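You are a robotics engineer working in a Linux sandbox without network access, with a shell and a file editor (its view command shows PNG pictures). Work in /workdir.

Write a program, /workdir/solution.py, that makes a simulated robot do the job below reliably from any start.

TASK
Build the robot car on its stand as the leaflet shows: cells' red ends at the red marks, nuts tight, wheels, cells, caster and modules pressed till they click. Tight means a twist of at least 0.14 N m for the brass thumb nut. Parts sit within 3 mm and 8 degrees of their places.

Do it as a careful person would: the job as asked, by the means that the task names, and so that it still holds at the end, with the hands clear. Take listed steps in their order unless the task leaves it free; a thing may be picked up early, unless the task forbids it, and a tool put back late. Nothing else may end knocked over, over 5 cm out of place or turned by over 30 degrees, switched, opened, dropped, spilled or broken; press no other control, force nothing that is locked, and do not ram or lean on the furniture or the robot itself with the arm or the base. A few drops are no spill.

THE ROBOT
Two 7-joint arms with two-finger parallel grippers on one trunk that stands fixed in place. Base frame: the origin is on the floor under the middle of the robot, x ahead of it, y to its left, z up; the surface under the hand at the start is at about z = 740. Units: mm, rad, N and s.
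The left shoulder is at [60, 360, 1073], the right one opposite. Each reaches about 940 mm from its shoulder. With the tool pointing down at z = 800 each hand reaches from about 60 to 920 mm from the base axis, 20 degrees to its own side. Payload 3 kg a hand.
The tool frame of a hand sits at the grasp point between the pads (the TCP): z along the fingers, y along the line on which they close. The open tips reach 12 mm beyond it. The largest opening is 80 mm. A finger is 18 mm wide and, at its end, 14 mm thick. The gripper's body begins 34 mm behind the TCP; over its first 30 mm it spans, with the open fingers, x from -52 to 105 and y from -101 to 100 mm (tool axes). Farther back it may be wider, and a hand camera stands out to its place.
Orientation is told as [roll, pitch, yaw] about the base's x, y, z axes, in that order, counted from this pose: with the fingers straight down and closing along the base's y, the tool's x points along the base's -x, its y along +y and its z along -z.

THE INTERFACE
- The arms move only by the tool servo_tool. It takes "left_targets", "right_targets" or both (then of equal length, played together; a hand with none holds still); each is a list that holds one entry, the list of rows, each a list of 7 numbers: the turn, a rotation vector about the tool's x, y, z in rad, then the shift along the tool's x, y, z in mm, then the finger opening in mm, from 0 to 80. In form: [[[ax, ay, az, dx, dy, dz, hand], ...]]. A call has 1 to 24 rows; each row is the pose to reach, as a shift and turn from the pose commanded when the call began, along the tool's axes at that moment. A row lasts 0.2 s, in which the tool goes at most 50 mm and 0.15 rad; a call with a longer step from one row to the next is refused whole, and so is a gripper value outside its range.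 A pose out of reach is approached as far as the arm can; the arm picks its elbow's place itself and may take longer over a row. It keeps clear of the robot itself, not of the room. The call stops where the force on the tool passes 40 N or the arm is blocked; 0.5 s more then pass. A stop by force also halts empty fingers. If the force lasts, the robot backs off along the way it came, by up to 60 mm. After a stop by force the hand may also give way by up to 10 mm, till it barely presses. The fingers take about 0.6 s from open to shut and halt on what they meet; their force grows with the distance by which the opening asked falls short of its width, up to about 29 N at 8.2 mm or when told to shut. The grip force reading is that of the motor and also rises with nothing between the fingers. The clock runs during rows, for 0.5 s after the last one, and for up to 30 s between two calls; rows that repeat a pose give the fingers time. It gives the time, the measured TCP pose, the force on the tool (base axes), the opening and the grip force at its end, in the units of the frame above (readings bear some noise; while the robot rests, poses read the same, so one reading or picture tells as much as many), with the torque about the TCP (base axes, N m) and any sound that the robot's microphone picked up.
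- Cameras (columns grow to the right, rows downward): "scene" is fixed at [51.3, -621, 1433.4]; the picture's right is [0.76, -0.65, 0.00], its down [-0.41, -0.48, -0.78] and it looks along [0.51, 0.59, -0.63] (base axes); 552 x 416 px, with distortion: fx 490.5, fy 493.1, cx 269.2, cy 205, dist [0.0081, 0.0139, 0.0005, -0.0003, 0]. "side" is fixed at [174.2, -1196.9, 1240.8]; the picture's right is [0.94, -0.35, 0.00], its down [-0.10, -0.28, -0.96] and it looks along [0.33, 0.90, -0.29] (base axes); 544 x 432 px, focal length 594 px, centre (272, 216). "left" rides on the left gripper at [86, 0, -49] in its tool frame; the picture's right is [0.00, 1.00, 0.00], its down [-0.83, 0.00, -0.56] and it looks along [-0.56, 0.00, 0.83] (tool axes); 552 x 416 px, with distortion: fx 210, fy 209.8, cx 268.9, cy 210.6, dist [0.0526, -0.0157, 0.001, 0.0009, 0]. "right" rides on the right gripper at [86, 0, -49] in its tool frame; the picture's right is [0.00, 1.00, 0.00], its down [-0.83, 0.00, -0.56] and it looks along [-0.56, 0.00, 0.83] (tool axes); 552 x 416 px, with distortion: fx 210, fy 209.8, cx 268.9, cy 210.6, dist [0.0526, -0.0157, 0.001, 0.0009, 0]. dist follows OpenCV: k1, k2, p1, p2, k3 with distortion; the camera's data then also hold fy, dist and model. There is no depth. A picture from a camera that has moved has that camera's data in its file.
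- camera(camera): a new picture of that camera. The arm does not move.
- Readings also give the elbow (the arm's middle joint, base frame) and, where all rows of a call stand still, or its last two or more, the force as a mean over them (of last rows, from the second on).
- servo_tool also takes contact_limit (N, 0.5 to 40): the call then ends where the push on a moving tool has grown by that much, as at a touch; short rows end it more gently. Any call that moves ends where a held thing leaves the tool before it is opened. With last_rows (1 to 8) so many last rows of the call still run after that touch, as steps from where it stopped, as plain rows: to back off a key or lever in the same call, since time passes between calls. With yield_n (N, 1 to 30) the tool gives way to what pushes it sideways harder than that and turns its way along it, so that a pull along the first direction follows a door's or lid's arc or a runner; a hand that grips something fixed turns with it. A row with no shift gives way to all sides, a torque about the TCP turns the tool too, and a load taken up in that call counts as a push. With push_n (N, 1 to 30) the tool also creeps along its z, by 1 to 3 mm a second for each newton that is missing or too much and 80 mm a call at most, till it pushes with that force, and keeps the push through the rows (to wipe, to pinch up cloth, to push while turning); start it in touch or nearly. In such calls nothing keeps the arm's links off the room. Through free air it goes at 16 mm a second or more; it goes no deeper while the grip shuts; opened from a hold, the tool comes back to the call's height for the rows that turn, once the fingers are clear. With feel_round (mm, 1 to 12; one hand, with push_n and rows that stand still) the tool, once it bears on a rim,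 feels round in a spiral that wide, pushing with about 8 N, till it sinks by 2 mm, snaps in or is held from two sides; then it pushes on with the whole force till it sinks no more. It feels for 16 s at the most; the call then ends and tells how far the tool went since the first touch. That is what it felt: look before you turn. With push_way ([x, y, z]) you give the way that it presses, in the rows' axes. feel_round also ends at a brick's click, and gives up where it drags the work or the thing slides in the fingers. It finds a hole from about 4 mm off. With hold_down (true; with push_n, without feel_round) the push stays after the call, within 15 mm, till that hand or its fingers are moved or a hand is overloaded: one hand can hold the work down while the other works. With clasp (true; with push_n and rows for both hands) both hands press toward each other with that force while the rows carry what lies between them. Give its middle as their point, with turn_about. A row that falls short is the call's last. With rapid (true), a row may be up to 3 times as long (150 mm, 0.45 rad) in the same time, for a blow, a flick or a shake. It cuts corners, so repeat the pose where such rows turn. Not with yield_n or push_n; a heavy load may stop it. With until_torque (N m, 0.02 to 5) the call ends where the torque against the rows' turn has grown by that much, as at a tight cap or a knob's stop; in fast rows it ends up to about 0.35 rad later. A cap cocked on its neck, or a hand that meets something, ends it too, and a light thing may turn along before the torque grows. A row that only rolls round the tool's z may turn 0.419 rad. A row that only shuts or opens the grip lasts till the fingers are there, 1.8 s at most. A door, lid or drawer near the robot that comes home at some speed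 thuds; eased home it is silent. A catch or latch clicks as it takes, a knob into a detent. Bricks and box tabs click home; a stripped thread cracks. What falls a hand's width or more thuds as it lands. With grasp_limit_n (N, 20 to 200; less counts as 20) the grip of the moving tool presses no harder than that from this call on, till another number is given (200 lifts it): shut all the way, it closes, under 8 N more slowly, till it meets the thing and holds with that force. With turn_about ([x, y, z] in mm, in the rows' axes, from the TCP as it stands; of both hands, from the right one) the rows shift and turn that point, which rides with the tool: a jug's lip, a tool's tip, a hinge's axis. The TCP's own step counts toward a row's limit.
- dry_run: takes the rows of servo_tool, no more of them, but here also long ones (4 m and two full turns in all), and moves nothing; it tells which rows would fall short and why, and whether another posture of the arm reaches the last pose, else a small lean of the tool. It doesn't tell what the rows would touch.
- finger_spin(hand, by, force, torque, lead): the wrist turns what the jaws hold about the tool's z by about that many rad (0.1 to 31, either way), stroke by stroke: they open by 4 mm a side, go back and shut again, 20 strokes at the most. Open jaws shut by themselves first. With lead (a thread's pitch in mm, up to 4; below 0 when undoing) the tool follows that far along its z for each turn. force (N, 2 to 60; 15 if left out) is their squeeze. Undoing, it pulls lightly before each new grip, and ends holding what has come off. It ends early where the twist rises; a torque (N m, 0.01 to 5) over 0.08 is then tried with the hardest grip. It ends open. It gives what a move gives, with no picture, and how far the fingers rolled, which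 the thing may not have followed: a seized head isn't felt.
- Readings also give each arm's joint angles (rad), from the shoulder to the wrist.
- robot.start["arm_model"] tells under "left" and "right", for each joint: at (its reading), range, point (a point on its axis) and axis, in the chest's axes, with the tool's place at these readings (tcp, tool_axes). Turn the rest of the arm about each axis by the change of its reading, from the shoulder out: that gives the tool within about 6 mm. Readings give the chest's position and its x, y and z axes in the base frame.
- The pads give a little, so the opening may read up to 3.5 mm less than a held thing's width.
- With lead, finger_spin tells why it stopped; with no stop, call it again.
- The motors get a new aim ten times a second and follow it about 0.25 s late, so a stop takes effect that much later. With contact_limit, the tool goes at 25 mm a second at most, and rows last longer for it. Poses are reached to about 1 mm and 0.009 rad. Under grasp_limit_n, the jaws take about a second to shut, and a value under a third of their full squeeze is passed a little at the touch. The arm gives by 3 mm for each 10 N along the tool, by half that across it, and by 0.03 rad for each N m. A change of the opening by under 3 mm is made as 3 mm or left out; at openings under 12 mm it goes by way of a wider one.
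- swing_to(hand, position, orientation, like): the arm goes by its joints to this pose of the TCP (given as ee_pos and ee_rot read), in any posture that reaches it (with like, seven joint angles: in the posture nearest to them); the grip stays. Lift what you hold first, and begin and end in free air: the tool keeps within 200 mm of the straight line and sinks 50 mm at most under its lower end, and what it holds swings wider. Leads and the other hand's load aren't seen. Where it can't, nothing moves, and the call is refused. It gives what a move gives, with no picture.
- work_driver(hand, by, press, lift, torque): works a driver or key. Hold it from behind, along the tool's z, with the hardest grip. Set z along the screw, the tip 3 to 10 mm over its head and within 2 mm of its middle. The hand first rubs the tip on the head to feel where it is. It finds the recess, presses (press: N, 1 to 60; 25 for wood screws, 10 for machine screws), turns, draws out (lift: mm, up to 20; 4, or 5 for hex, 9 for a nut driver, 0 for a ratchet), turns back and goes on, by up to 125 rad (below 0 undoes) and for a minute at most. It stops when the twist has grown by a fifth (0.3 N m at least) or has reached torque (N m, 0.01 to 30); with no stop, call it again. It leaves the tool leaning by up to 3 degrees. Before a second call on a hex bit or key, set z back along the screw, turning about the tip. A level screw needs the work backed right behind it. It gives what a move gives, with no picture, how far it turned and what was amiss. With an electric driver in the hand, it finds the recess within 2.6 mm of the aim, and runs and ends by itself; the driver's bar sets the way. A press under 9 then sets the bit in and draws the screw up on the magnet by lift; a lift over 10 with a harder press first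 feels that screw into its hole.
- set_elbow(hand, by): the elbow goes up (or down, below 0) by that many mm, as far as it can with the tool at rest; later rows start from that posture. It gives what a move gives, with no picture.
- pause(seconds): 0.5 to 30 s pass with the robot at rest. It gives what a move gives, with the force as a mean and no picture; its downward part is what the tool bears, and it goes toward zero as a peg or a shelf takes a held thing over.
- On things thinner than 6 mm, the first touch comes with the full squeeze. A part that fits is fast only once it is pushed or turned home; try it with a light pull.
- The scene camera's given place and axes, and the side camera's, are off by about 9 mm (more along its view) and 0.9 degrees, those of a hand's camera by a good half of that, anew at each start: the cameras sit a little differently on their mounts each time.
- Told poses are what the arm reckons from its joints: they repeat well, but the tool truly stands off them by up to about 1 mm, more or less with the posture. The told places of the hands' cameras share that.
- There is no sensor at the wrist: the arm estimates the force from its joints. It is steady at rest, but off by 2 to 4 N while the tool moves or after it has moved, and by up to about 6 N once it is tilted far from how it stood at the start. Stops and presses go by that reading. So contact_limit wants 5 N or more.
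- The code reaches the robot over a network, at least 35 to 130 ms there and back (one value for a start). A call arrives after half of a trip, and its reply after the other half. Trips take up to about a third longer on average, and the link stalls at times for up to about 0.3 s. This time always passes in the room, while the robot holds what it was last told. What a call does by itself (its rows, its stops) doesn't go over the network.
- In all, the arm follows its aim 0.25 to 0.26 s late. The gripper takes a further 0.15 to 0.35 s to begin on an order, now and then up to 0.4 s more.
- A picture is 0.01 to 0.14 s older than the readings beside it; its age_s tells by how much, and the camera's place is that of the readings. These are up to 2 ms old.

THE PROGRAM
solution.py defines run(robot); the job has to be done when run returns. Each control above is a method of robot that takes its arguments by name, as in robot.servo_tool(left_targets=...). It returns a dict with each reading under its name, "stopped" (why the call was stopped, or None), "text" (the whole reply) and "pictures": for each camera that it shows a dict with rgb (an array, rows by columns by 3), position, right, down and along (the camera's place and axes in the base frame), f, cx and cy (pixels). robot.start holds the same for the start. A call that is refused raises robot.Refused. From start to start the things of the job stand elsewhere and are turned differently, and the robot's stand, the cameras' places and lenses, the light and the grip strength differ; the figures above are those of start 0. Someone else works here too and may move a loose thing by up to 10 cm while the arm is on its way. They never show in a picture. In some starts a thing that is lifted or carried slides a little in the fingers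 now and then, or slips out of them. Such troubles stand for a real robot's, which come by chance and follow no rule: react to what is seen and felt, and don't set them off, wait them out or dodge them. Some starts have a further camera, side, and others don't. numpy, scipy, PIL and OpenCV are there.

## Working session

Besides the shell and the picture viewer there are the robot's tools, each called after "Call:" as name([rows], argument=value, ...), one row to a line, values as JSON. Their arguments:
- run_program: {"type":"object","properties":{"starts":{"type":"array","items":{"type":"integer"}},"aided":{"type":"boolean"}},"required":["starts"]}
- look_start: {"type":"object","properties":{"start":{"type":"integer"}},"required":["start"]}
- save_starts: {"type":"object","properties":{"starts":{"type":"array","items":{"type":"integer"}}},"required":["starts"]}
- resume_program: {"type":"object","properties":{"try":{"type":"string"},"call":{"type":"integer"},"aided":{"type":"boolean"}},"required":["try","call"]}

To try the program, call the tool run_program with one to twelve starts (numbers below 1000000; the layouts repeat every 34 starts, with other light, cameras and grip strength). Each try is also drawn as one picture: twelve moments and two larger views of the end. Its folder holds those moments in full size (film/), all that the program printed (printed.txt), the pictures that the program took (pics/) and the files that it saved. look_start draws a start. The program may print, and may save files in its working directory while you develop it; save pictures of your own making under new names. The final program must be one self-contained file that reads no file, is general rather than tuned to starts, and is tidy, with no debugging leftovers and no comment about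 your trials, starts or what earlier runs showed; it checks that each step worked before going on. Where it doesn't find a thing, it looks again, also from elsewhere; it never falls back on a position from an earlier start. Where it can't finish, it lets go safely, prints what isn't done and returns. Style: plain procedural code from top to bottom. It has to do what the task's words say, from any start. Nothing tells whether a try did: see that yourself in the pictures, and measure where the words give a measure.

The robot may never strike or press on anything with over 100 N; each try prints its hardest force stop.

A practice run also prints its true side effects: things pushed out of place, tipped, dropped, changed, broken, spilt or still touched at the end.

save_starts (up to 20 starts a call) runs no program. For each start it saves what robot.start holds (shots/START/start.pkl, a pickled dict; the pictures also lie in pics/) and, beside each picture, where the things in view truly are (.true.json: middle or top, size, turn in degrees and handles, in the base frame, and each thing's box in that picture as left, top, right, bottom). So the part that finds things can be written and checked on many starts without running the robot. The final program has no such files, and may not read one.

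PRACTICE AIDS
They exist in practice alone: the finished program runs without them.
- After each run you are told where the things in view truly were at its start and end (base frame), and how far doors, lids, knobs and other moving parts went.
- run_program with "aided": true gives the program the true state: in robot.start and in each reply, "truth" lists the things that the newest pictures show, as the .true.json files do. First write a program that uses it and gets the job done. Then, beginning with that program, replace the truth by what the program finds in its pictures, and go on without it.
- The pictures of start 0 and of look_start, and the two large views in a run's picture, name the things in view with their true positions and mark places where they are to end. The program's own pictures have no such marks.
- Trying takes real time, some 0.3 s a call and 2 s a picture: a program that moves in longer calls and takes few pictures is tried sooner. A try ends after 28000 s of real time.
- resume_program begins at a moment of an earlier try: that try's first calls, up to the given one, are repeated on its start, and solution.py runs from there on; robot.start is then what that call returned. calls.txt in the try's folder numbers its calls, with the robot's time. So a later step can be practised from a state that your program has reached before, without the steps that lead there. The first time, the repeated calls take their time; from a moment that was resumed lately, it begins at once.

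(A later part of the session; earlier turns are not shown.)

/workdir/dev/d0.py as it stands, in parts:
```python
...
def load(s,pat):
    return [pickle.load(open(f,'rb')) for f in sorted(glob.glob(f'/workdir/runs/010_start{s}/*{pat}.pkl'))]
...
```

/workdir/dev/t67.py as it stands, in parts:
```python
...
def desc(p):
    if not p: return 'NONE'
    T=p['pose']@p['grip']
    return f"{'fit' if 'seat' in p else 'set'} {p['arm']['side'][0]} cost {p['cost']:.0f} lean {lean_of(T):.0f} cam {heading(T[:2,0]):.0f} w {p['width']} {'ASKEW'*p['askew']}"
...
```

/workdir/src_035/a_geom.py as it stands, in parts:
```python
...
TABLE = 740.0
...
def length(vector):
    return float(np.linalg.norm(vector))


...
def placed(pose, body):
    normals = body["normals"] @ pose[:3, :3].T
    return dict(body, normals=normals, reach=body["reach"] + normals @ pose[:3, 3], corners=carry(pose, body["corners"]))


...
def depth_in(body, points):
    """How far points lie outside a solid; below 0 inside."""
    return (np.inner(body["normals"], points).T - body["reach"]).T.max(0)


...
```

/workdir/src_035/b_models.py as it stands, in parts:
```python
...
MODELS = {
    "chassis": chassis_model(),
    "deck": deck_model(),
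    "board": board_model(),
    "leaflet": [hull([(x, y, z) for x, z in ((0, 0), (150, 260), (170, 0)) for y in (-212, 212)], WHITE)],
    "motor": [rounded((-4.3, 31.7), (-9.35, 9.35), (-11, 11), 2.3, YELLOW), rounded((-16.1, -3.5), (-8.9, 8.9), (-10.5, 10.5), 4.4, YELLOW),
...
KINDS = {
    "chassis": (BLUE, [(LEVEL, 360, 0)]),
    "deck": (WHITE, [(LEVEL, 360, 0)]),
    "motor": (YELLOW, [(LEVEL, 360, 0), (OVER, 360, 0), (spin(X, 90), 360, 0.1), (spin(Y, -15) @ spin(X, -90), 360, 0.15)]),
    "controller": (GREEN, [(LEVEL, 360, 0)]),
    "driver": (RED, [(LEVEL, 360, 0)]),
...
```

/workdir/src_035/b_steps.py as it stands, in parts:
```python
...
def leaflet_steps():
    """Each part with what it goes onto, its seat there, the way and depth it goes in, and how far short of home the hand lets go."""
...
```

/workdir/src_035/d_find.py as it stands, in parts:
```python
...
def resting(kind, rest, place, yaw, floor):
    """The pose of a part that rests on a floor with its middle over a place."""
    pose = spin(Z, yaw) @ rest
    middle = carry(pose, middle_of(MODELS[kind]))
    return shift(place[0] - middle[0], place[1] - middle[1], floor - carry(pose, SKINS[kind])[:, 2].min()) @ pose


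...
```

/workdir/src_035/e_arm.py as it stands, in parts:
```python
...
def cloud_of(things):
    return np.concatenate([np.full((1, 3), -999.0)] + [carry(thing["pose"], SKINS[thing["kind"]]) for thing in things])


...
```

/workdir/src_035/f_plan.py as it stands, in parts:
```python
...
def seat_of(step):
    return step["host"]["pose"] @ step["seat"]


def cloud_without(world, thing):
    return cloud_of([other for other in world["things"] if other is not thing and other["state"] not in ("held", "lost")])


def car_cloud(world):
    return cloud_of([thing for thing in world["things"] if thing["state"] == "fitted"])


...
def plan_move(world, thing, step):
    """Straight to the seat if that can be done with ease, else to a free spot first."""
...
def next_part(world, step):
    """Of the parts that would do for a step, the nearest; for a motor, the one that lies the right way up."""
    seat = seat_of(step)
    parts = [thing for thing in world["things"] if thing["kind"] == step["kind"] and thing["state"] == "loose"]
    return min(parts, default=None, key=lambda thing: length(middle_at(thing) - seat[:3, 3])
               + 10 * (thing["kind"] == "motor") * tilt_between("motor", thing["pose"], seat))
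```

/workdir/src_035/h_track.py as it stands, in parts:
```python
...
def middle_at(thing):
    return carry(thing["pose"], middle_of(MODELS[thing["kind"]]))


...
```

```bash
cd /workdir; ls -t dev/t*.py | head -12; for t in 66 67 69 80; do echo "--- $t"; head -c 1500 dev/t$t.py; done; cat dev/d0.py | head -30; cat mk.sh; cat dev/dbg.py
```

```text
dev/t81.py
dev/t80.py
dev/t76.py
dev/t73.py
dev/t75.py
dev/t74.py
dev/t72.py
dev/t71.py
dev/t70.py
dev/t69.py
dev/t68.py
dev/t67.py
--- 66
from sv import *
import re
W={}
for run in sorted(glob.glob('/workdir/runs/02[3-8]_start*')):
    f=sorted(glob.glob(run+'/world_*.pk'))
    if f and int(f[0][-7:-3])<60: W[int(run.split('start')[1])%34]=f[0]
if __name__=='__main__':
    print(len(W))
    for l,f in sorted(W.items()):
        w,t,c=pickle.load(open(f,'rb'));car=w['car']['pose'][:3,3]
        print(l,f[14:25],car[:2].round(),[(t['kind'],*map(int,(middle_at(t)-car)[:2])) for t in w['things'] if t['state']=='loose' and (middle_at(t)-car)[0]>170])
--- 67
from t66 import *
def lean_of(T): return np.degrees(np.arccos(np.clip(-T[2, 2], -1, 1))) * np.sign(-T[2, 0])
def desc(p):
    if not p: return 'NONE'
    T=p['pose']@p['grip']
    return f"{'fit' if 'seat' in p else 'set'} {p['arm']['side'][0]} cost {p['cost']:.0f} lean {lean_of(T):.0f} cam {heading(T[:2,0]):.0f} w {p['width']} {'ASKEW'*p['askew']}"
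if __name__=='__main__':
  for l,f in sorted(W.items()):
    w,t,c=pickle.load(open(f,'rb'));car=w['car']['pose'][:3,3]
    for t in w['things']:
        if t['state']=='loose' and (middle_at(t)-car)[0]>215:
            t0=time.time();p=plan_fetch(w,t);print(l,t['kind'],(middle_at(t)-car)[:2].round(),desc(p),round(time.time()-t0,1),end=' ')
            if p:
                arm=p['arm'];arm['opening']=min(80,p['width']+24);arm['joints']=arm['parked']
                print('gap',posture_gaps(w,arm,p['above'][None],cloud_without(w,None)).round(),'route',route(w,arm,p['above'],cloud_without(w,None)) is not None)
            else: print()
--- 69
from t67 import *
if sys.argv[1]!='src':
    for f in sorted(glob.glob(f'/workdir/{sys.argv[1]}/*.py')): exec(compile(open(f).read(),f,'exec'))
    def log(*a): pass
R={}
for l,f in sorted(W.items()):
    w,t,c=pickle.load(open(f,'rb'));car=w['car']['pose'][:3,3]
    for i,t in enumerate(w['things']):
        if t['state']=='loose':
            t0=time.time();p=plan_fetch(w,t);R[l,i,t['kind']]=(desc(p),round(time.time()-t0,1),p and round((p['pose']@p['grip'])[2,3]),(middle_at(t)-car)[:2].round())
pickle.dump(R,open(f'reg_{sys.argv[1]}.pkl','wb'))
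--- 80
from sv import *
import glob,re
def pairs(minpx=2):
    out=[]
    for f in sorted(glob.glob('/workdir/runs/02[7-9]_*/log.txt')+glob.glob('/workdir/runs/030_*/log.txt')):
        L=open(f).read().split('\n');run=f.split('/')[-2];used=None
        for i,l in enumerate(L):
            if ' first ' in l: fs=L[i+1].split()[-1]
            m=re.match(r'(\d+) load (\S+) px (\S+) (.*)',l)
            if m and 'show' in L[i+1] and float(m[3])>minpx and used!=fs:
                out.append((run,int(fs),int(L[i+1].split()[-1]),float(m[3])))
            if m: used=fs
    return out
def setup(run,a,b):
    va,ia,_=shown(run,a);vb,ib,name=shown(run,b)
    kind,gripped=ia[0]
    load={'kind':kind,'in hand':gripped,'gripped':gripped}
    arm={'load':load,'mount':va[0]['camera']}
    load['first seen'],load['first agreement']=in_hand(arm,va[0],gripped)
    return arm,va[0],vb[0],ib[0][1],name
def px(arm,view,p,q):
    a,b=(project(view['lens'],carry(inverse(arm['mount'])@pose,SKINS[arm['load']['kind']][::5])) for pose in (p,q))
    return np.linalg.norm(a-b,axis=1).mean()
if __name__=='__main__':
    for run,a,b,p in pairs():
        arm,va,vb,got,name=setup(run,a,b);load=arm['load'];kind=load['kind']
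        seen,ag=in_hand(arm,vb,load['first seen'])
        if ag<load['first agreement']-0.1:
            slides=[shift(x,0,z)@spin(Y,turn) for x,z,turn in itertools.product((0,3,-3),(0,3,6),(0,10,-10))]
            seen,ag=max((in_hand(arm,vb,s@load['first seen']) for s in slides),key=lambda fimport sys,glob,pickle,time,json
for f in sorted(glob.glob('/workdir/src/*.py')): exec(compile(open(f).read(),f,'exec'))
LOG=[]
def log(*a): LOG.append(a)
np.set_printoptions(precision=2,suppress=True,linewidth=170)
N=frame((86,0,-49),Rotation.from_matrix(np.array([[0,1,0],[-.8268,0,-.5625],[-.5625,0,.8268]]).T).as_matrix())
def load(s,pat):
    return [pickle.load(open(f,'rb')) for f in sorted(glob.glob(f'/workdir/runs/010_start{s}/*{pat}.pkl'))]
def truth(s): return json.load(open(f'/workdir/shots/{s%34}/pics/000_scene.true.json'))['things']
from scipy.spatial.transform import Rotation as Rot
MOUNTS=pickle.load(open('/workdir/dev/mounts.pkl','rb'))
def V(s,pat): return [dict(view_of(p,frame(*p['tool']),MOUNTS[s,p['hand']],p['gap']),p=p) for p in load(s,pat)]
def tile(ims,out,W=1900):
    rows=[];cur=[]
    for i in ims:
        if cur and sum(c.shape[1] for c in cur)+i.shape[1]>W: rows.append(cur);cur=[]
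        cur.append(i)
    rows.append(cur);R=[]
    W=max(sum(c.shape[1] for c in r) for r in rows)
    for r in rows:
        h=max(c.shape[0] for c in r);a=np.zeros((h,W,3),np.uint8);x=0
        for c in r: a[:c.shape[0],x:x+c.shape[1]]=c;x+=c.shape[1]
        R.append(a)
    cv2.imwrite('/workdir/v/'+out+'.png',np.vstack(R))
def overlay(v,things,z=4,margin=10,win=None,text=None,lines=True):
    lens=v['lens'];items=items_in(v,*things[0],things[1:])
    if win is None: win=window_of(lens,carry(items[0][1],corners_of(items[0][0])),margin)
    img=v['rgb'][win[1]:win[3],win[0]:win[2]]
    if not img.size: return np.zeros((10,10,3),np.uint8)
    img=(255*(np.clip(cv2.resize(img,None,fx=z,fy=z,interpolation=cv2.INTER_CUBIC),0,255)/255)**0.7).astype(np.uint8)
#!/bin/bash
cd /workdir; cat src/*.py dev/dbg.py > solution.py; [ -n "$1" ] && echo "$1" > dev/config.json; python -m py_compile solution.py && cat dev/config.json


# ================================================================ DEV ONLY
import pickle, time, json, os, glob, traceback
np.set_printoptions(precision=1, suppress=True, linewidth=200)
class D: calls = 0; n = 0; t = 0; name = 'start'; cpu0 = time.process_time(); real0 = time.time(); file = None; k = 0
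def fmt(a):
    if isinstance(a, np.ndarray) and a.shape == (4, 4): return '[' + ' '.join(f'{v:.1f}' for v in a[:3, 3]) + ' | ' + ' '.join(f'{v:.1f}' for v in np.degrees(turn_of(a))) + ']'
    if isinstance(a, np.ndarray): return '(' + ' '.join(f'{v:.1f}' for v in a.ravel()) + ')'
    if isinstance(a, float): return f'{a:.2f}'
    return str(a)
def log(*a):
    if D.file is None: D.file = open('log.txt', 'a')
    D.file.write(f'{D.calls} ' + ' '.join(fmt(x) for x in a) + '\n'); D.file.flush()
def rel(kind, a, b): m = middle_of(MODELS[kind]); return frame(carry(a, m) - carry(b, m), (a @ inverse(b))[:3, :3])
def lean_of(T): return np.degrees(np.arccos(np.clip(-T[2, 2], -1, 1))) * np.sign(-T[2, 0])
def log_plan(step, p):
    end = p['goal'] if 'goal' in p else step['host']['pose'] @ p['seat']
    log('PLAN', 'sweep' if 'sweep' in p else 'set' if 'goal' in p else 'fit', p['arm']['side'], 'ASKEW' * p['askew'], f"lean {lean_of(p['pose'] @ p['grip']):.0f}>{lean_of(end @ p['grip']):.0f} w {p['width']} cost {p['cost']:.0f}", p['pose'][:3, 3], end[:3, 3])
def slim(v): return {'rgb': v['rgb'].astype(np.uint8), 'camera': v['camera'], 'lens': (v['lens']['matrix'], v['lens']['dist']), 'opening': v.get('opening'), 'hand': [(next((k for k, m in MODELS.items() if m is h[0]), None), h[1]) for h in v['hand']]}
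def kind_of(m): return next(k for k, x in MODELS.items() if x is m)
def show(views, thing, others):
    D.n += 1; log('show', D.n)
    pickle.dump({'views': [slim(v) for v in views], 'items': [(thing['kind'], thing['pose'])] + [(kind_of(m), p) for m, p in others], 'name': D.name}, open(f'show{D.n:03d}.pk', 'wb'))
def show_load(views, arm):
    show([dict(v, camera=arm['mount'], hand=v['hand'][:1]) for v in views], {'kind': arm['load']['kind'], 'pose': arm['load']['in hand']}, [])
_view_of = view_of
def view_of(picture, tool, mount, opening): return dict(_view_of(picture, tool, mount, opening), opening=opening)
_take_stock = take_stock
def take_stock(world, views):
    D.n += 1; pickle.dump({'views': [slim(v) for v in views], 'items': [], 'name': 'stock'}, open(f'show{D.n:03d}.pk', 'wb'))
    _take_stock(world, views); log('stock', D.n, 'lost:', [t['kind'] for t in world['things'] if t['state'] == 'lost'])
class Stop(BaseException): pass
def checkpoint(world, step):
    D.name = step['name']; D.k += 1
    log(f'=== {D.name} t={D.t:.0f} cpu={time.process_time() - D.cpu0:.0f} real={time.time() - D.real0:.0f}')
    [t.pop('seen before', None) for t in world['things']]; pickle.dump(({k: v for k, v in world.items() if k != 'robot'}, D.t, D.calls), open(f'world_{D.calls:04d}.pk', 'wb'))
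    if CONFIG.get('until') == D.name: raise Stop()
class Spy:
    def __init__(s, robot): s.robot = robot; s.start = robot.start; s.Refused = robot.Refused
    def __getattr__(s, name):
        def call(**kw):
            t0 = time.time()
            if t0 - D.real0 > CONFIG.get('real', 3900): log('REAL TIME CUT'); raise Stop()
            try: r = getattr(s.robot, name)(**kw)
            except s.Refused as e: log('REFUSED', name, str(e)[:300]); D.calls += CONFIG.get('count_refused', 0); raise
            D.calls += 1; D.t = r.get('t', D.t)
            with open('texts.txt', 'a') as f: f.write(f"{D.calls} {name} real={time.time() - t0:.1f} pics={list(r.get('pictures', {}))} { {k: v for k, v in kw.items() if 'targets' not in k and k not in ('like', 'position', 'orientation')} } {r.get('text')!r}\n")
            if r.get('stopped') and 'contact_limit' not in kw: log('STOPPED', name, r['stopped'])
            for line in (r.get('text') or '').split('\n'):
                if any(w in line.lower() for w in ('sound', 'click', 'thud', 'heard', 'microphone')): log('SOUND', line[:200])
            return r
        return call
CONFIG = json.load(open('/workdir/dev/config.json'))
_prepare, _run, _steps, _do_step, _survey, _stand_clear, _line_up, _locate_host = prepare, run, leaflet_steps, do_step, survey, stand_clear, line_up, locate_host
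def leaflet_steps(): return [s for s in _steps() if s['name'] not in CONFIG.get('skip', [])]
def survey(world, higher):
    _survey(world, higher); checkpoint(world, {'name': 'prepare'})
def prepare(world):
    robot = world['robot']
    if robot.start['t'] < 0.5: return _prepare(world)
    best = None
    for folder in CONFIG['resume']:
        for f in glob.glob(f'/workdir/runs/{folder}/world_*.pk'):
            w, t, calls = pickle.load(open(f, 'rb'))
            e = abs(t - robot.start['t']) + sum(np.abs(a['joints'] - robot.start[h + '_joint angles']).sum() * 100 for h, a in w['arms'].items())
            if best is None or e < best[0]: best = (e, w, calls, f)
    log('resumed', best[3], best[0]); world.update(best[1]); D.calls = best[2]; D.t = robot.start['t']; note(world, robot.start)
    pass
    for t in world['things']:
        for k, v in {'sure': t['kind'] != 'lamp', 'spots': [], 'tries': 0, 'vain hunts': 0, 'setbacks': 0, 'clicks': np.inf, 'tight': False}.items(): t.setdefault(k, v)
    if not world['done']: _prepare(world)
def do_step(world, step):
    if step['name'] in world['done']: return world['done'][step['name']]
    checkpoint(world, step); exec(CONFIG.pop('hack', '')); thing = _do_step(world, step); log('DONE', step['name']); return thing
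def stand_clear(world):
    checkpoint(world, {'name': 'end'})
    if 'car' in world and CONFIG.get('final_look', 1) and not any(a['load'] for a in world['arms'].values()):
        try:
            views = [v for way in (X, -Y) for v in look_at(world, world['car']['pose'][:3, 3] + (-24, 0, 30), 190, lambda d: 12 * (1 - d @ way))[:1]]
            show(views, world['car'], neighbours(world, world['car']))
        except Setback: pass
    _stand_clear(world)
DROPPED = set()
def line_up(world, thing, step, plan, views):
    goal = _line_up(world, thing, step, plan, views)
    if D.name in CONFIG.get('drop', []) and D.name not in DROPPED:
        DROPPED.add(D.name); arm = plan['arm']; r = np.random.default_rng(int(D.t * 10)); off = r.uniform((-25, -25, 25), (25, 25, 50)) * (r.uniform() < .7 or (0.02, 0.02, 0))
        if step['way'][2] == 0: off[1] = -abs(off[1]) * step['way'][1]
        log('DROP', off); lift(world, arm, off[2]); glide(world, arm, shift(*off[:2]) @ arm['tool']); t = arm['load']; pose = arm['tool'] @ t['in hand']; arm['load'] = None
        set_fingers(world, arm, plan['width'] + 8); lift(world, arm, 40); set_fingers(world, arm, 0)
        t.update(pose=pose, state='lost', sure=False); raise Surprise('dropped on purpose')
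    return goal
def run(robot):
    try: _run(Spy(robot))
    except Stop: pass
    except Exception: log(traceback.format_exc()); print(traceback.format_exc()[-700:])
    log(f'END t={D.t:.0f} cpu={time.process_time() - D.cpu0:.0f} real={time.time() - D.real0:.0f}')
```

```bash
cd /workdir; cat src/b_models.py src/b_steps.py; cat src/e_arm.py
```

```text
# ---------------------------------------------------------------- the things
# A part's axes are the car's once it is fitted: x to the rear, y to the robot's left, z up.
# The car's origin lies on the chassis plate, midway between its studs. Colours are told against the table's.

BLACK, WHITE, SILVER, WOOD = (0.22, 0.24, 0.27), (1.1, 1.18, 1.28), (0.95, 1.02, 1.1), (1.0, 0.78, 0.52)
RED, ORANGE, YELLOW, BRASS = (0.95, 0.27, 0.29), (1.3, 0.68, 0.39), (1.15, 0.98, 0.3), (0.9, 0.73, 0.24)
GREEN, TEAL, PURPLE = (0.22, 0.48, 0.35), (0.27, 0.85, 0.86), (0.58, 0.4, 0.85)
NAVY, BLUE, GREY, CREAM = (0.3, 0.47, 1.15), (0.28, 0.54, 0.98), (0.6, 0.6, 0.6), (1.25, 1.28, 1.19)
ALONG_X, ALONG_Y = spin(Y, 90), spin(X, -90)
PLATE, POST, DECK, PITCH, THREAD = 26.6, 22.9, 3.6, 0.8, 5.0


def chassis_model():
    model = [box((-107.7, 60.5), (-51.7, 51.7), (-2.4, 0), BLUE), placed(shift(-86.9), rod(9.7, -1, 0.03, BLACK, 24)),
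             box((-29, 41.3), (-25.1, 25.1), (0, 0.3), BLACK), box((-29, 41.3), (-2.3, 2.3), (0, 9.75), BLACK)]
    model += socket(6.15, 0, 32.2, 22.2, 3, 0, 9.8, BLACK, 0.8)
    for s in (1, -1):
        model += [box((50 * s - 5.25, 50 * s + 5.25), (-19.7, 19.7), (0, POST), BLUE),
                  placed(shift(50 * s), lathe([(2.3, POST), (2.3, 38.8), (1.5, 40.3)], SILVER, 12, True)),
                  box((-107.7, -22.3), (51.7 * s, 49.6 * s), (0, 9.1), BLUE), box((29, 37), (51.7 * s, 49.15 * s), (0, 8.4), BLUE),
                  box((-21.8, -9.8), (11.2 * s, 13.8 * s), (0, 0.4), RED), box((-17.1, -14.5), (6.5 * s, 18.5 * s), (0, 0.41), RED),
                  box((-33.25, -29.1), (4.5 * s, 20.5 * s), (0, 9.65), RED)]
        for end, d in ((-22.3, 1), (46.7, -1)):
            legs = (end + 0.05 * d, end + 8.6 * d)
            model += [box((end, end + 2.55 * d), (26.85 * s, 51.7 * s), (0, 18.1), BLUE, cuts=[((d, 0, 1), 1.3)]),
                      box(legs, (26.85 * s, 29.4 * s), (0, 18.1), BLUE, cuts=[((0, s, 1), 1.3)]),
                      box(legs, (51.7 * s, 49.15 * s), (0, 18.1), BLUE, cuts=[((0, -s, 1), 1.3)])]
        model += [box((-116.1, -109.6), (22.7 * s, 38.3 * s), (-PLATE, 1.5), WOOD),
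                  box((62.2, 68.8), (22.7 * s, 38.3 * s), (-PLATE, 1.5), WOOD),
                  box((-61.8, -34.3), (52.3 * s, 60.4 * s), (-PLATE, 1.5), WOOD),
                  box((-109.5, 62.1), (22.7 * s, 37.9 * s), (-PLATE, -2.6), WOOD),
                  box((-60.5, -34.6), (60.4 * s, 85.9 * s), (-PLATE, 2 - PLATE), SILVER)]
    return model


def deck_model():
    model = [box((-108.5, 60.5), (-29, 29), (0, DECK), WHITE), box((-19.2, 38.4), (-52.2, 52.2), (0.01, DECK - 0.01), WHITE)]
    model += [placed(shift(x), rod(2.85, 1, DECK + 0.03, BLACK, 16)) for x in (-50, 50)]
    for end, d in ((-35.8, 1), (35, -1)):
        model.append(box((end, end + 2 * d), (-29, 29), (DECK, 7.6), WHITE))
        model += [box((end + 0.05 * d, end + 10.5 * d), (29 * s, 27 * s), (DECK, 7.6), WHITE) for s in (1, -1)]
    for x, y, half_x, half_y in ((-78.7, 0, 6.2, 11.7), (-99.3, 19.8, 6.2, 6.2), (-99.3, -19.8, 6.2, 6.2),
                                 (-3.3, 39.9, 9.15, 5.15), (-3.3, -39.9, 7.2, 7.2)):
        model += socket(x, y, half_x, half_y, 2.05, DECK, 9, BLACK, 1.2)
    return model


def board_model():
    """The wooden board with the caster's cup, in the axes of the deck that lies on it."""
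    cup = [rod(14.8, -12, 8, WOOD), rod(10, 0, 8.03, BLACK)]
    ridges = [box((x - 5, x + 5), (-22, 22), (-12, 0), WOOD) for x in (-80, 19)]
    return [box((-123, 75), (-60, 149), (-18, -12), WOOD)] + ridges + [placed(shift(36, 112), body) for body in cup]


@functools.cache
def finger_models(opening):
    def slab(rows, colour):
        return hull([(s * x, opening / 2 + y, z) for x, ys, z in rows for y in ys for s in (1, -1)], colour)

    finger = [slab([(8.7, (0, 9.4), -5.45), (8.7, (0, 9.4), 9.3), (5.7, (0, 9.4), 12.3)], BLACK),
              slab([(8.9, (9.4, 14.05), -5.8), (8.9, (9.4, 14.05), 9.3), (5.9, (9.4, 14.05), 12.3)], WHITE),
              slab([(8.9, (7.95, 15.55), -5.8), (10.15, (17.7, 25.4), -22.75)], WHITE),
              box((-10.15, 10.15), (opening / 2 + 11.8, opening / 2 + 25.4), (-42, -22.8), WHITE)]
    return finger + [placed(spin(Z, 180), body) for body in finger]


MODELS = {
    "chassis": chassis_model(),
    "deck": deck_model(),
    "board": board_model(),
    "leaflet": [hull([(x, y, z) for x, z in ((0, 0), (150, 260), (170, 0)) for y in (-212, 212)], WHITE)],
    "motor": [rounded((-4.3, 31.7), (-9.35, 9.35), (-11, 11), 2.3, YELLOW), rounded((-16.1, -3.5), (-8.9, 8.9), (-10.5, 10.5), 4.4, YELLOW),
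              rounded((-26.8, -16.6), (-8, 8), (-10, 10), 3.7, SILVER), rounded((-31.7, -27.7), (-9.3, 9.3), (-11, 11), 1.6, BLACK),
              placed(shift(21) @ ALONG_Y, lathe([(2.55, 9), (2.55, 22), (1.55, 23.5)], WHITE, 12, True))],
    "wheel": [rod(28.85, 0, 19.2, BLACK, 30), rod(21.7, 18, 19.3, WHITE, 30), rod(19.9, 18, 19.35, GREY, 30), rod(5.7, 18, 19.6, RED)],
    "caster": [rod(13.9, 0, 2.9, WHITE, 24), lathe([(8.95, 2.9), (8.95, 15.6), (8, 16.6)], WHITE),
               lathe([(7.4, -12.5), (9.35, -10.5), (9.35, 0)], WHITE), placed(shift(z=-12), ball(6.7, SILVER))],
    "cell": [placed(ALONG_X, body) for body in (rod(9, -22.4, 31.1, TEAL), rod(9, -31, -22.4, RED), rod(8.5, -31.8, 32.2, SILVER),
                                                rod(3.3, -32.8, -31.8, SILVER, 12))],
    "nut": [rod(10.65, 3.8, 14, BRASS), rod(6.55, 0, 3.8, BRASS), rod(2.75, 13, 14.05, BLACK, 12)],
    "servo": [box((-6, 6), (-11.45, 11.45), (0, 22.7), NAVY, 0.4), box((-5.9, 5.9), (-15.5, 15.5), (16, 17.9), NAVY),
              rod(5.25, 22.7, 26.8, WHITE), box((-8.3, 8.3), (-10.5, 10.5), (26.9, 29), WHITE)]
             + socket(0, 0, 6.25, 8.4, 2.25, 26.8, 33.9, WHITE, 1.3),
    "controller": [box((-33.3, 33.3), (-26.3, 26.3), (0, 4.1), BLACK), box((-33.3, 33.3), (-26.3, 26.3), (4.1, 6), GREEN),
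                   box((20.1, 32.8), (-0.3, 11.8), (6, 13.5), SILVER, 0.5), placed(shift(27.1, -14.1), rod(2.7, 6, 12.5, NAVY, 12)),
                   placed(shift(-5.9) @ spin(Z, 45), box((-6, 6), (-6, 6), (6, 7.2), BLACK))]
                  + socket(-6, 22, 21.3, 2.25, 2.1, 6, 14.3, BLACK, 1.2) + socket(-6, -22, 13.3, 2.25, 2.1, 6, 14.3, BLACK, 1.2),
    "driver": [box((-24, 24), (-25.8, 25.8), (7.9, 9.4), RED), box((-21, 21), (20, 24), (0, 7.9), BLACK),
               box((-13, 13), (-24, -20), (0, 7.9), BLACK), box((-7.6, 12.1), (-10.1, 10.1), (9.4, 13.4), BLACK)]
              + [box((-7.65, 12.15), (y - 0.73, y + 0.73), (9.4, 25.3), BLACK) for y in np.linspace(-10.1, 10.1, 6)]
              + [box((-22.7, -14.6), (9.5 * s, 20.4 * s), (9.4, 18.5), BLUE, 0.5) for s in (1, -1)],
    "radio": [box((-8.8, 8.8), (-5, 5), (0, 7), BLACK), box((-9, 9), (-0.7, 0.7), (7, 32.8), PURPLE),
              box((-6.9, 6.9), (-3.15, 3.15), (9.3, 22.8), SILVER)],
    "buzzer": [box((-6.9, 6.9), (-6.9, 6.9), (0, 6.9), BLACK), lathe([(6.8, 6.9), (6.8, 18), (5.8, 18.95)], BLACK),
               rod(5.25, 18, 19.05, WHITE)],
    "lamp": [box((-5.95, 5.95), (-5.95, 5.95), (0, 20.9), ORANGE, 0.4), placed(shift(-6.75, 0, 14.45), ball(4.55, CREAM))],
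    "sonar": [box((-5.8, 5.8), (-7.9, 7.9), (0, 8), BLACK), box((3.6, 5.3), (-22.45, 22.45), (8, 28.9), BLUE)]
             + [placed(shift(0, y, 18.4) @ ALONG_X, rod(8, -8.3, 3.6, SILVER)) for y in (13, -13)],
}
SKINS = {kind: skin(model, 8 if kind in ("board", "leaflet") else 3) for kind, model in MODELS.items()}

# The colour that gives a kind away, and the ways it can rest: each with the turn after which it looks the same, and how odd it is.
LEVEL, OVER = np.eye(4), spin(X, 180)
KINDS = {
    "chassis": (BLUE, [(LEVEL, 360, 0)]),
    "deck": (WHITE, [(LEVEL, 360, 0)]),
    "motor": (YELLOW, [(LEVEL, 360, 0), (OVER, 360, 0), (spin(X, 90), 360, 0.1), (spin(Y, -15) @ spin(X, -90), 360, 0.15)]),
    "controller": (GREEN, [(LEVEL, 360, 0)]),
    "driver": (RED, [(LEVEL, 360, 0)]),
    "wheel": (BLACK, [(LEVEL, 1, 0), (OVER, 1, 0.25), (spin(X, 90), 360, 0.25)]),
    "cell": (TEAL, [(LEVEL, 360, 0)]),
    "sonar": (BLUE, [(spin(Y, -90), 360, 0), (spin(Y, 91.4), 360, 0.03), (LEVEL, 360, 0.05)]),
    "servo": (NAVY, [(spin(Y, 84.7), 360, 0), (LEVEL, 180, 0.05), (spin(X, 76), 360, 0.1), (OVER, 180, 0.1)]),
    "lamp": (ORANGE, [(spin(X, 90), 360, 0), (spin(X, -90), 360, 0), (spin(Y, 90), 360, 0.03),
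                      (spin(Y, -70), 360, 0.08), (LEVEL, 360, 0.05)]),
    "radio": (PURPLE, [(spin(X, 96.7), 360, 0), (LEVEL, 180, 0.05)]),
    "nut": (BRASS, [(LEVEL, 1, 0), (OVER, 1, 0.1), (spin(X, 90), 360, 0.1)]),
    "buzzer": (BLACK, [(spin(X, 90), 360, 0), (LEVEL, 90, 0.05)]),
    "caster": (WHITE, [(spin(X, 90), 360, 0), (spin(X, 110), 360, 0), (spin(X, 66), 360, 0), (LEVEL, 1, 0), (OVER, 1, 0.1)]),
}
ROUND = {"caster": Z, "cell": X, "wheel": Z, "nut": Z}
ASKEW = ("cell", "caster")
UNMISTAKABLE = ("deck", "wheel", "controller")
SYMMETRY = {"servo": 180, "radio": 180, "buzzer": 90}
# The turns of a lamp that move nothing but its bulb.
LAMP_TURNS = [flip @ spin(Z, turn) for flip in (LEVEL, shift(z=20.9) @ OVER) for turn in range(0, 360, 90)]


def same_twin(kind, pose, like):
    """Of the poses in which a part looks the same, the one nearest to another."""
    if kind in ROUND:
        turn = Rotation.from_matrix((inverse(pose) @ like)[:3, :3]).as_quat()
        return pose @ spin(ROUND[kind], np.degrees(2 * np.arctan2(turn[:3] @ ROUND[kind], turn[3])))
    return max((pose @ spin(Z, turn) for turn in range(0, 360, SYMMETRY.get(kind, 360))), key=lambda twin: (twin * like)[:3, :3].sum())


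def gap_between(kind, pose, other):
    """The most that any point of a part moves from one pose to another."""
    points = SKINS[kind][::5]
    return np.linalg.norm(carry(same_twin(kind, pose, other), points) - carry(other, points), axis=1).max()


def angle_between(kind, pose, other):
    return np.degrees(length(turn_of(same_twin(kind, pose, other) @ inverse(other))))


def tilt_between(kind, pose, other):
    """By how many degrees a part must be tipped to rest in one way instead of the other."""
    if kind in ROUND:
        return abs(np.diff(np.degrees(np.arccos(np.clip([pose[2, :3] @ ROUND[kind], other[2, :3] @ ROUND[kind]], -1, 1))))[0])
    turns = range(0, 360, SYMMETRY.get(kind, 360))
    return np.degrees(np.arccos(min(1, max(max(-1, (pose @ spin(Z, turn))[2, :3] @ other[2, :3]) for turn in turns))))


# ---------------------------------------------------------------- the leaflet

def leaflet_steps():
    """Each part with what it goes onto, its seat there, the way and depth it goes in, and how far short of home the hand lets go."""
    def step(name, kind, host, seat, depth, short=0.0, way=-Z, **more):
        return dict(more, name=name, kind=kind, host=host, seat=seat, depth=depth, short=short, way=way)

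    return [
        step("caster", "caster", "chassis", shift(-86.9), 15, 1.0),
        step("left cell", "cell", "chassis", shift(7.4, 12.5, 9.4), 9, 5.5),
        step("right cell", "cell", "chassis", shift(7.4, -12.5, 9.4), 9, 10.0, rolls=(10, 15, 20)),
        step("left motor", "motor", "chassis", shift(12.25, 39.25, 11.2), 18, 4.0),
        step("right motor", "motor", "chassis", shift(12.25, -39.25, 11.2) @ spin(X, 180), 18, 4.0),
        step("left wheel", "wheel", "left motor", shift(21, 15) @ ALONG_Y, 9, way=-Y, rolls=(0, 8, -8, 16, -16)),
        step("right wheel", "wheel", "right motor", shift(21, 15) @ ALONG_Y, 9, way=Y, rolls=(0, 8, -8, 16, -16)),
        step("deck", "deck", "chassis", shift(z=POST), 17.4),
        step("front nut", "nut", "deck", shift(-50, 0, DECK), 13.8),
        step("rear nut", "nut", "deck", shift(50, 0, DECK), 13.8),
        step("servo", "servo", "deck", shift(-78.7, 0, DECK), 5.4),
        step("controller", "controller", "deck", shift(-0.4, 0, DECK), 4),
        step("radio", "radio", "deck", shift(-3.3, 39.9, DECK), 5.4),
        step("buzzer", "buzzer", "deck", shift(-3.3, -39.9, DECK), 5.4),
        step("left lamp", "lamp", "deck", shift(-100.2, 19.8, DECK), 5.4),
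        step("right lamp", "lamp", "deck", shift(-100.2, -19.8, DECK), 5.4),
        step("driver", "driver", "controller", shift(-6, 0, 6), 8.3),
        step("sonar", "sonar", "servo", shift(z=29), 4.9),
    ]


# ---------------------------------------------------------------- the arms and the room they need

PALM = ((15, 92, -35), (20, 97, -42), (14, 102, -42), (21, 99, -97), (32, 25, -100), (12, 104, -120))
HAND = [hull([(sx * x, sy * y, z) for x, y, z in PALM for sx in (1, -1) for sy in (1, -1)], WHITE),
        box((-52, -20), (-17, 17), (-80, -45), BLACK), box((-25, 25), (0, 88), (-158, -105), WHITE),
        placed(DESIGN_MOUNT, box((-13, 13), (-7, 19.5), (-24.5, -2.5), BLACK)), box((20, 84), (-5, 5), (-95, -64), BLACK)]
HAND_SKIN = np.r_[HAND[0]["corners"], skin(HAND[:1], 18), skin(HAND[1:], 40)]
TIP_CORNERS = np.array([(s * x, y, z) for x, z in ((7.2, 12.3), (8.9, 9.3), (10.2, -23)) for s in (1, -1) for y in (-1, 1)])
DOWN = np.diag([-1.0, 1.0, -1.0])
LINK_RADII = np.array([62, 58, 58, 65, 62, 65, 55, 55, 56, 48, 50, 50])
LONGEST = 806
READY = np.array([0.3, -0.1, 0, 2.2, 0, 1.0, -0.4])


def arm_from(start, side):
    model = start["arm_model"][side]
    chest = frame(start["chest position"], np.array(start["chest axes"]).T)
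    axes = np.array(model["axis"]) @ chest[:3, :3].T
    arm = {"side": side, "sign": 1 if side == "left" else -1, "at": np.array(model["at"]), "range": np.array(model["range"]).T,
           "axes": axes / np.linalg.norm(axes, axis=1, keepdims=True), "points": carry(chest, model["point"]),
           "tool at": chest @ frame(model["tcp"], np.array(model["tool_axes"]).T), "mount": DESIGN_MOUNT, "order": 80.0, "load": None}
    parked = frame((330, 330 * arm["sign"], 1080), DOWN)
    arm["parked"] = solve_joints(arm, parked[None], np.array([[0, -0.9, 0, 2.8, 0, 1.3, 0]]))[0][0]
    arm["parked balls"] = np.r_[link_balls(arm, arm["parked"][None])[0], carry(parked, [(0, -50, -50), (0, 50, -50), (50, 0, -60)])]
    return arm


def other_arm(world, arm):
    return world["arms"]["left" if arm["side"] == "right" else "right"]


def is_parked(arm):
    return np.abs(arm["joints"] - arm["parked"]).max() < 0.1


def chain(arm, joints):
    """The tool's poses and the joints' axes and points, for rows of joint angles."""
    poses = np.tile(np.eye(4), (len(joints), 1, 1))
    turn, axes, points = poses[:, :3, :3], [], []
    for axis, point, change in zip(arm["axes"], arm["points"], (joints - arm["at"]).T[..., None, None]):
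        axes.append(turn @ axis)
        points.append(turn @ point + poses[:, :3, 3])
        across = cross_matrix(axis)
        turn[:] = turn @ (np.eye(3) + np.sin(change) * across + (1 - np.cos(change)) * (across @ across))
        poses[:, :3, 3] = points[-1] - turn @ point
    return poses @ arm["tool at"], np.stack(axes, 1), np.stack(points, 1)


def solve_joints(arm, tools, joints):
    """Joint angles for tool poses, from these first guesses, and which of them were reached."""
    low, high = arm["range"][0] + 0.12, arm["range"][1] - 0.12
    low[3] = 0.62
    joints, going = np.clip(joints, low, high), np.arange(len(joints))
    for _ in range(30):
        poses, axes, points = chain(arm, joints[going])
        turns = Rotation.from_matrix(tools[going, :3, :3] @ poses[:, :3, :3].transpose(0, 2, 1)).as_rotvec()
        errors = np.c_[(tools[going, :3, 3] - poses[:, :3, 3]) / 300, turns]
        slopes = np.concatenate([np.cross(axes, poses[:, None, :3, 3] - points) / 300, axes], 2)
        off = np.abs(errors).max(1) > 0.002
        going, errors, slopes = going[off], errors[off, :, None], slopes[off]
        if not len(going):
            break
        for _ in range(2):
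            steps = (slopes @ np.linalg.solve(slopes.transpose(0, 2, 1) @ slopes + 0.001 * np.eye(6), errors))[..., 0]
            slopes[(joints[going] <= low) & (steps < 0) | (joints[going] >= high) & (steps > 0)] = 0
        joints[going] = np.clip(joints[going] + steps / np.maximum(1, np.abs(steps).max(1, keepdims=True) / 0.5), low, high)
    return joints, ~np.isin(np.arange(len(joints)), going)


def link_balls(arm, joints):
    """The middles of balls that wrap the arm from its elbow to its wrist."""
    tools, axes, points = chain(arm, joints)
    wrist, back, aside = points[:, 5], axes[:, 4] * arm["sign"], axes[:, 5]
    forearm = [wrist + along * back + out * aside for along, out in ((350, 0), (270, 0), (180, 45), (90, 75), (0, 55), (0, 0))]
    elbow = [arm["points"][0] - 285 * arm["sign"] * axes[:, 2], points[:, 3] + 56 * axes[:, 3], points[:, 3] - 56 * axes[:, 3]]
    return np.stack(elbow + forearm + [tools[:, :3, 3] - along * tools[:, :3, 2] for along in (245, 190, 130)], 1)


def room_gaps(world, points):
    """How far points are from the leaflet and from the walls, the window sill and the next bench, which lie fixed round the stand."""
    if "leaflet" not in world:
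        return np.full(points.shape[:-1], 100.0)
    x, y, z = np.moveaxis(points - world["car"]["pose"][:3, 3], -1, 0)
    leaflet = depth_in(placed(world["leaflet"], MODELS["leaflet"][0]), points)
    sill = np.max([276 - x, y + 295, np.abs(z - 164) - 29], 0)
    return np.min([leaflet, 598 - y, 338 - x, sill, np.maximum(y + 620, 60 - x)], 0)


def risen(world, tools, rise):
    """Tool poses raised by so much. By the window sill they draw back toward the robot as they rise."""
    tools = shift(z=rise) @ tools
    if "leaflet" in world:
        x, y = (tools[..., :2, 3] - world["car"]["pose"][:2, 3]).T
        tools[..., 0, 3] -= rise * ramp(x, 190, 260) * (y < -200)
    return tools


def cloud_of(things):
    return np.concatenate([np.full((1, 3), -999.0)] + [carry(thing["pose"], SKINS[thing["kind"]]) for thing in things])


def arm_gaps(world, arm, joints, cloud):
    """How far the arm's links stay from the room, the things and the other arm, which is parked."""
    balls, others = link_balls(arm, joints), other_arm(world, arm)["parked balls"]
    gaps = [room_gaps(world, balls), balls[..., 2] - TABLE - 5, np.linalg.norm(balls[:, :, None] - others, axis=3).min(2) - 85]
    low = balls[..., 2] < cloud[:, 2].max() + 100
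    gaps.append(np.full(low.shape, 200.0))
    gaps[-1][low] = cKDTree(cloud[::5]).query(balls[low], distance_upper_bound=120)[0]
    return (np.min(gaps, 0) - LINK_RADII).min(1)


def tip_corners(opening):
    return TIP_CORNERS * (1, opening / 2 + 14, 1)


def table_gaps(tools, opening):
    """How far the hand stays above the table; its body needs more room than its fingertips."""
    heights = [(tools[:, 2, :3] @ points.T).min(1) for points in (tip_corners(opening), HAND_SKIN)]
    return np.minimum(heights[0], heights[1] - 2) + tools[:, 2, 3] - TABLE


def hand_gap(world, tool, opening, cloud, load=None):
    """How far the hand, and what it carries (kind, pose in the hand), stays from the room and from a cloud of points."""
    outline = carry(tool, np.r_[HAND_SKIN, tip_corners(opening)])
    gap = min(room_gaps(world, outline).min() - 3, 20)
    fingers = finger_models(round(opening, 1))
    groups = [(fingers[:4], 0), (fingers[4:], 0), (HAND[:3], 2), (HAND[3:], 2)]
    if load:
        corners = carry(load[1], SKINS[load[0]])
        groups.append(([box(*zip(corners.min(0), corners.max(0)), WHITE)], 0))
        outline = np.r_[outline, carry(tool, corners[::10])]
        gap = min(gap, carry(tool, corners)[:, 2].min() - TABLE, room_gaps(world, carry(tool, corners[::20])).min())
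    points = carry(inverse(tool), within(cloud, outline, 25))
    for bodies, margin in groups:
        near = within(points, corners_of(bodies), max(gap, 0) + margin)
        gap = min([gap] + [depth_in(body, near).min() - margin for body in bodies if len(near)])
    return gap


def wrists_of(arm, tools):
    """Where the wrist stands for each tool pose, seen from the shoulder."""
    return tools[:, :3, 3] - 210 * tools[:, :3, 2] - arm["points"][0]


def wrist_reach(arm, tools):
    return np.linalg.norm(wrists_of(arm, tools), axis=1)


def postures(world, arm, tools, cloud, rise):
    """For each tool pose: what the best posture costs (inf if none will do), and its joint angles when the tool has risen."""
    wrists = wrists_of(arm, tools)
    seeds = np.array([(-0.35 * elbow, 0.4, elbow, 1.8, 0, 1.0, roll) for elbow in (0, 0.9, -0.9) for roll in (-2.6, -0.8, 1.0)])
    joints = seeds + np.multiply.outer(-arm["sign"] * np.arctan2(wrists[:, 1], wrists[:, 0]), np.eye(7)[0])[:, None]
    goals = np.repeat(tools, len(seeds), 0)
    joints, reached = solve_joints(arm, goals, joints.reshape(-1, 7))
    lifted, cost = joints.copy(), np.full(len(joints), np.inf)
    if reached.any():
        lifted[reached], good = solve_joints(arm, risen(world, goals[reached], rise), joints[reached])
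        gaps = np.minimum(*(arm_gaps(world, arm, rows[reached], cloud) for rows in (joints, lifted)))
        spare = np.minimum(joints - arm["range"][0], arm["range"][1] - joints)[reached]
        strain = 3 * ramp(spare, 0.5, 0.12).sum(1) + 4 * ramp(joints[reached, 3], 1.05, 0.62)
        strain += np.abs(joints[reached]) @ (0, 0, 1, 0, 0.4, 0, 0)
        cost[reached] = np.where(good & (gaps > 5), strain + 5 * ramp(gaps, 35, 5), np.inf)
    best = cost.reshape(len(tools), -1).argmin(1) + len(seeds) * np.arange(len(tools))
    return cost[best], lifted[best]


def load_of(arm):
    return arm["load"] and (arm["load"]["kind"], arm["load"]["in hand"])


def posture_gaps(world, arm, joints, cloud):
    """How far the arm, the hand and its load stay from everything, for rows of joint angles."""
    tools = chain(arm, joints)[0]
    return np.min([arm_gaps(world, arm, joints, cloud) + 5, table_gaps(tools, arm["opening"]),
                   [hand_gap(world, tool, arm["opening"], cloud[::3], load_of(arm)) for tool in tools]], 0)


def swing_clear(world, arm, start, end, cloud):
    """Whether the arm can go by its joints from one posture to another."""
    gaps = posture_gaps(world, arm, np.linspace(start, end, 4 + int(np.abs(end - start).max() / 0.07)), cloud)
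    leaving, arriving = (gap - 2 + np.linspace(0, 40 - 8 * min(gap, 0), len(gaps)) for gap in gaps[[0, -1]])
    return (gaps >= np.minimum(18, np.minimum(leaving, arriving[::-1]))).all()


def ways_between(arm, start, end):
    """Postures to go by on the way to another: first raised ones, then any."""
    rises = []
    for height, inward in ((880, 0), (940, 0.1), (1000, 0.3), (1080, 0.5)):
        tools = chain(arm, np.array([start, end]))[0]
        tools[:, :2, 3] += inward * ((400, 200 * arm["sign"]) - tools[:, :2, 3])
        tools[:, 2, 3] = np.maximum(tools[:, 2, 3], height)
        raised, reached = solve_joints(arm, tools, np.array([start, end]))
        if reached.all():
            rises.append(raised)
            yield from ([raised[0]], [raised[1]], list(raised))
    yield from ([first, READY, last] for first, last in rises)
    random = np.random.default_rng(0)
    for count in (1, 2) * 120:
        shares = np.sort(random.uniform(0, 1, (count, 1)), 0)
        yield list(np.clip(random.normal(start + shares * (end - start), 0.3), arm["range"][0] + 0.2, arm["range"][1] - 0.2))


def route(world, arm, end, cloud):
    """Postures by which the arm can swing to a posture, or None."""
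    clear = (way for way in ways_between(arm, arm["joints"], end) if posture_gaps(world, arm, np.array(way), cloud).min() > 15)
    for way in itertools.chain([[]], clear):
        if all(swing_clear(world, arm, a, b, cloud) for a, b in zip([arm["joints"]] + way, way + [end])):
            return way + [end]
    return None
```

```bash
cd /workdir/dev; export OMP_NUM_THREADS=1 OPENBLAS_NUM_THREADS=1; grep -n "def resting" -A12 ../src/*.py | cut -d- -f3- ; grep "===" ../runs/030_start90/log.txt | cut -c1-40; ls -d ../runs/030*; cat > t90.py <<'E'
from t67 import *
import itertools
def world_at(run,name):
    for l in open(f'/workdir/runs/{run}/log.txt'):
        if f'=== {name} t' in l: return pickle.load(open(f'/workdir/runs/{run}/world_{int(l.split()[0]):04d}.pk','rb'))[0]
def case(seed):
    r=np.random.default_rng(seed)
    steps=leaflet_steps(); st=steps[r.integers(len(steps))]
    runs=[x.split('/')[-1] for x in sorted(glob.glob('/workdir/runs/030_start*'))]
    while True:
        w=world_at(runs[r.integers(len(runs))],st['name'])
        if w: break
    st=dict(st,host=w['done'][st['host']]); t=next_part(w,st); kind=st['kind']
    if kind=='deck' or t is None: return None
    car=w['car']['pose']; tree=cKDTree(car_cloud(w)); others=cKDTree(cloud_without(w,t))
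    bodies=[placed(x['pose'],b) for x in w['things'] if x['state']=='fitted' for b in MODELS[x['kind']]]
    for _ in range(2000):
        rest=KINDS[kind][1][r.integers(len(KINDS[kind][1]))][0]
        p=car[:2,3]+r.uniform((-170,-120),(120,120))
        if length(p-seat_of(st)[:2,3])>130: continue
        t['pose']=resting(kind,rest,p,r.uniform(0,360),TABLE); pts=cloud_of([t])[1:]
        if not 1.5<tree.query(pts)[0].min()<12 or others.query(pts)[0].min()<1.5: continue
        m=middle_at(t)-car[:3,3]
        if -110<m[0]<62 and abs(m[1])<52: continue
        if min(depth_in(b,pts).min() for b in bodies)<0: continue
        t.update(sure=True,spots=[]); w['shunned']=[]
        if kind=='motor': t['home']=seat_of(st)
        return w,t,st
if __name__=='__main__':
    if len(sys.argv)>3 and sys.argv[3]!='src':
        for f in sorted(glob.glob(f'/workdir/{sys.argv[3]}/*.py')): exec(compile(open(f).read(),f,'exec'))
    for seed in range(int(sys.argv[1]),int(sys.argv[2])):
        c=case(seed)
        if not c: continue
        w,t,st=c; t0=time.time(); p=plan_move(w,t,st)
        print(seed,st['name'],(middle_at(t)-w['car']['pose'][:3,3])[:2].round(),'SWEEP'*bool(p and 'sweep' in p),desc(p),round(time.time()-t0,1),flush=True)
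E
(timeout 400 python t90.py 0 60 > mc_a.txt 2>&1 &) ; timeout 400 python t90.py 60 120 > mc_b.txt 2>&1; sleep 5; cat mc_a.txt mc_b.txt | wc -l; grep -h -E "NONE|SWEEP|Error" mc_a.txt mc_b.txt
```

```text
../src/d_find.py:134:def resting(kind, rest, place, yaw, floor):
    """The pose of a part that rests on a floor with its middle over a place."""
    pose = spin(Z, yaw) @ rest
    middle = carry(pose, middle_of(MODELS[kind]))
    return shift(place[0] - middle[0], place[1] - middle[1], floor - carry(pose, SKINS[kind])[:, 2].min()) @ pose


def radius_of(kind):
    return np.linalg.norm(SKINS[kind] - middle_of(MODELS[kind]), axis=1).max()


def spots_of(views, frees, feature, kind, allowed):
    """Places on the table where the views agree on a patch of some feature, of a kind's size. The clearest come first."""
31 === prepare t=33 cpu=27 real=127
60 === caster t=100 cpu=34 real=243
104 === left cell t=165 cpu=39 real=366
150 === right cell t=226 cpu=43 real=472
197 === left motor t=297 cpu=48 real=595
266 === right motor t=391 cpu=63 real=75
310 === left wheel t=450 cpu=70 real=838
353 === right wheel t=512 cpu=75 real=96
423 === deck t=608 cpu=83 real=1114
481 === front nut t=687 cpu=91 real=1247
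524 === rear nut t=912 cpu=94 real=1651
566 === servo t=1121 cpu=97 real=2033
671 === controller t=1267 cpu=107 real=2
712 === radio t=1320 cpu=111 real=2474
817 === buzzer t=1455 cpu=118 real=2743
891 === left lamp t=1554 cpu=124 real=29
976 === right lamp t=1677 cpu=135 real=3
1062 === driver t=1800 cpu=144 real=3482
1102 === sonar t=1853 cpu=150 real=3631
1212 === end t=2023 cpu=170 real=3983
../runs/030_start80
../runs/030_start81
../runs/030_start82
../runs/030_start83
../runs/030_start84
../runs/030_start85
../runs/030_start87
../runs/030_start88
../runs/030_start89
../runs/030_start90
../runs/030_start91
../runs/030_start95
90
2 right lamp [ 4. 55.]  NONE 20.0
7 sonar [ -5. -85.]  NONE 13.2
10 buzzer [-76. -52.]  NONE 27.3
17 buzzer [-21. -53.]  NONE 40.2
22 buzzer [-74. -68.]  NONE 35.4
26 right lamp [-119.    2.]  NONE 33.9
28 controller [109. -38.]  NONE 1.6
33 right lamp [-111.    4.]  NONE 36.9
43 rear nut [  0. -66.]  NONE 27.8
44 radio [-12. -71.]  NONE 5.0
63 front nut [-113.    1.]  NONE 40.2
64 rear nut [64.  2.]  NONE 36.1
67 left lamp [-9. 73.]  NONE 15.0
71 sonar [ -7. -67.]  NONE 14.5
72 sonar [-7. 65.]  NONE 14.2
78 buzzer [-20.  81.]  NONE 24.2
83 buzzer [-14. -63.]  NONE 34.7
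85 radio [ 60. -64.]  NONE 5.4
89 right lamp [-81.  58.]  NONE 19.1
91 buzzer [ 68. -50.]  NONE 16.4
92 front nut [-112.   -1.]  NONE 21.0
95 front nut [-86.  62.]  NONE 39.3
100 buzzer [ 3. 70.]  NONE 37.7
103 rear nut [62. -8.]  NONE 13.7
104 radio [17. 78.]  NONE 4.5
```

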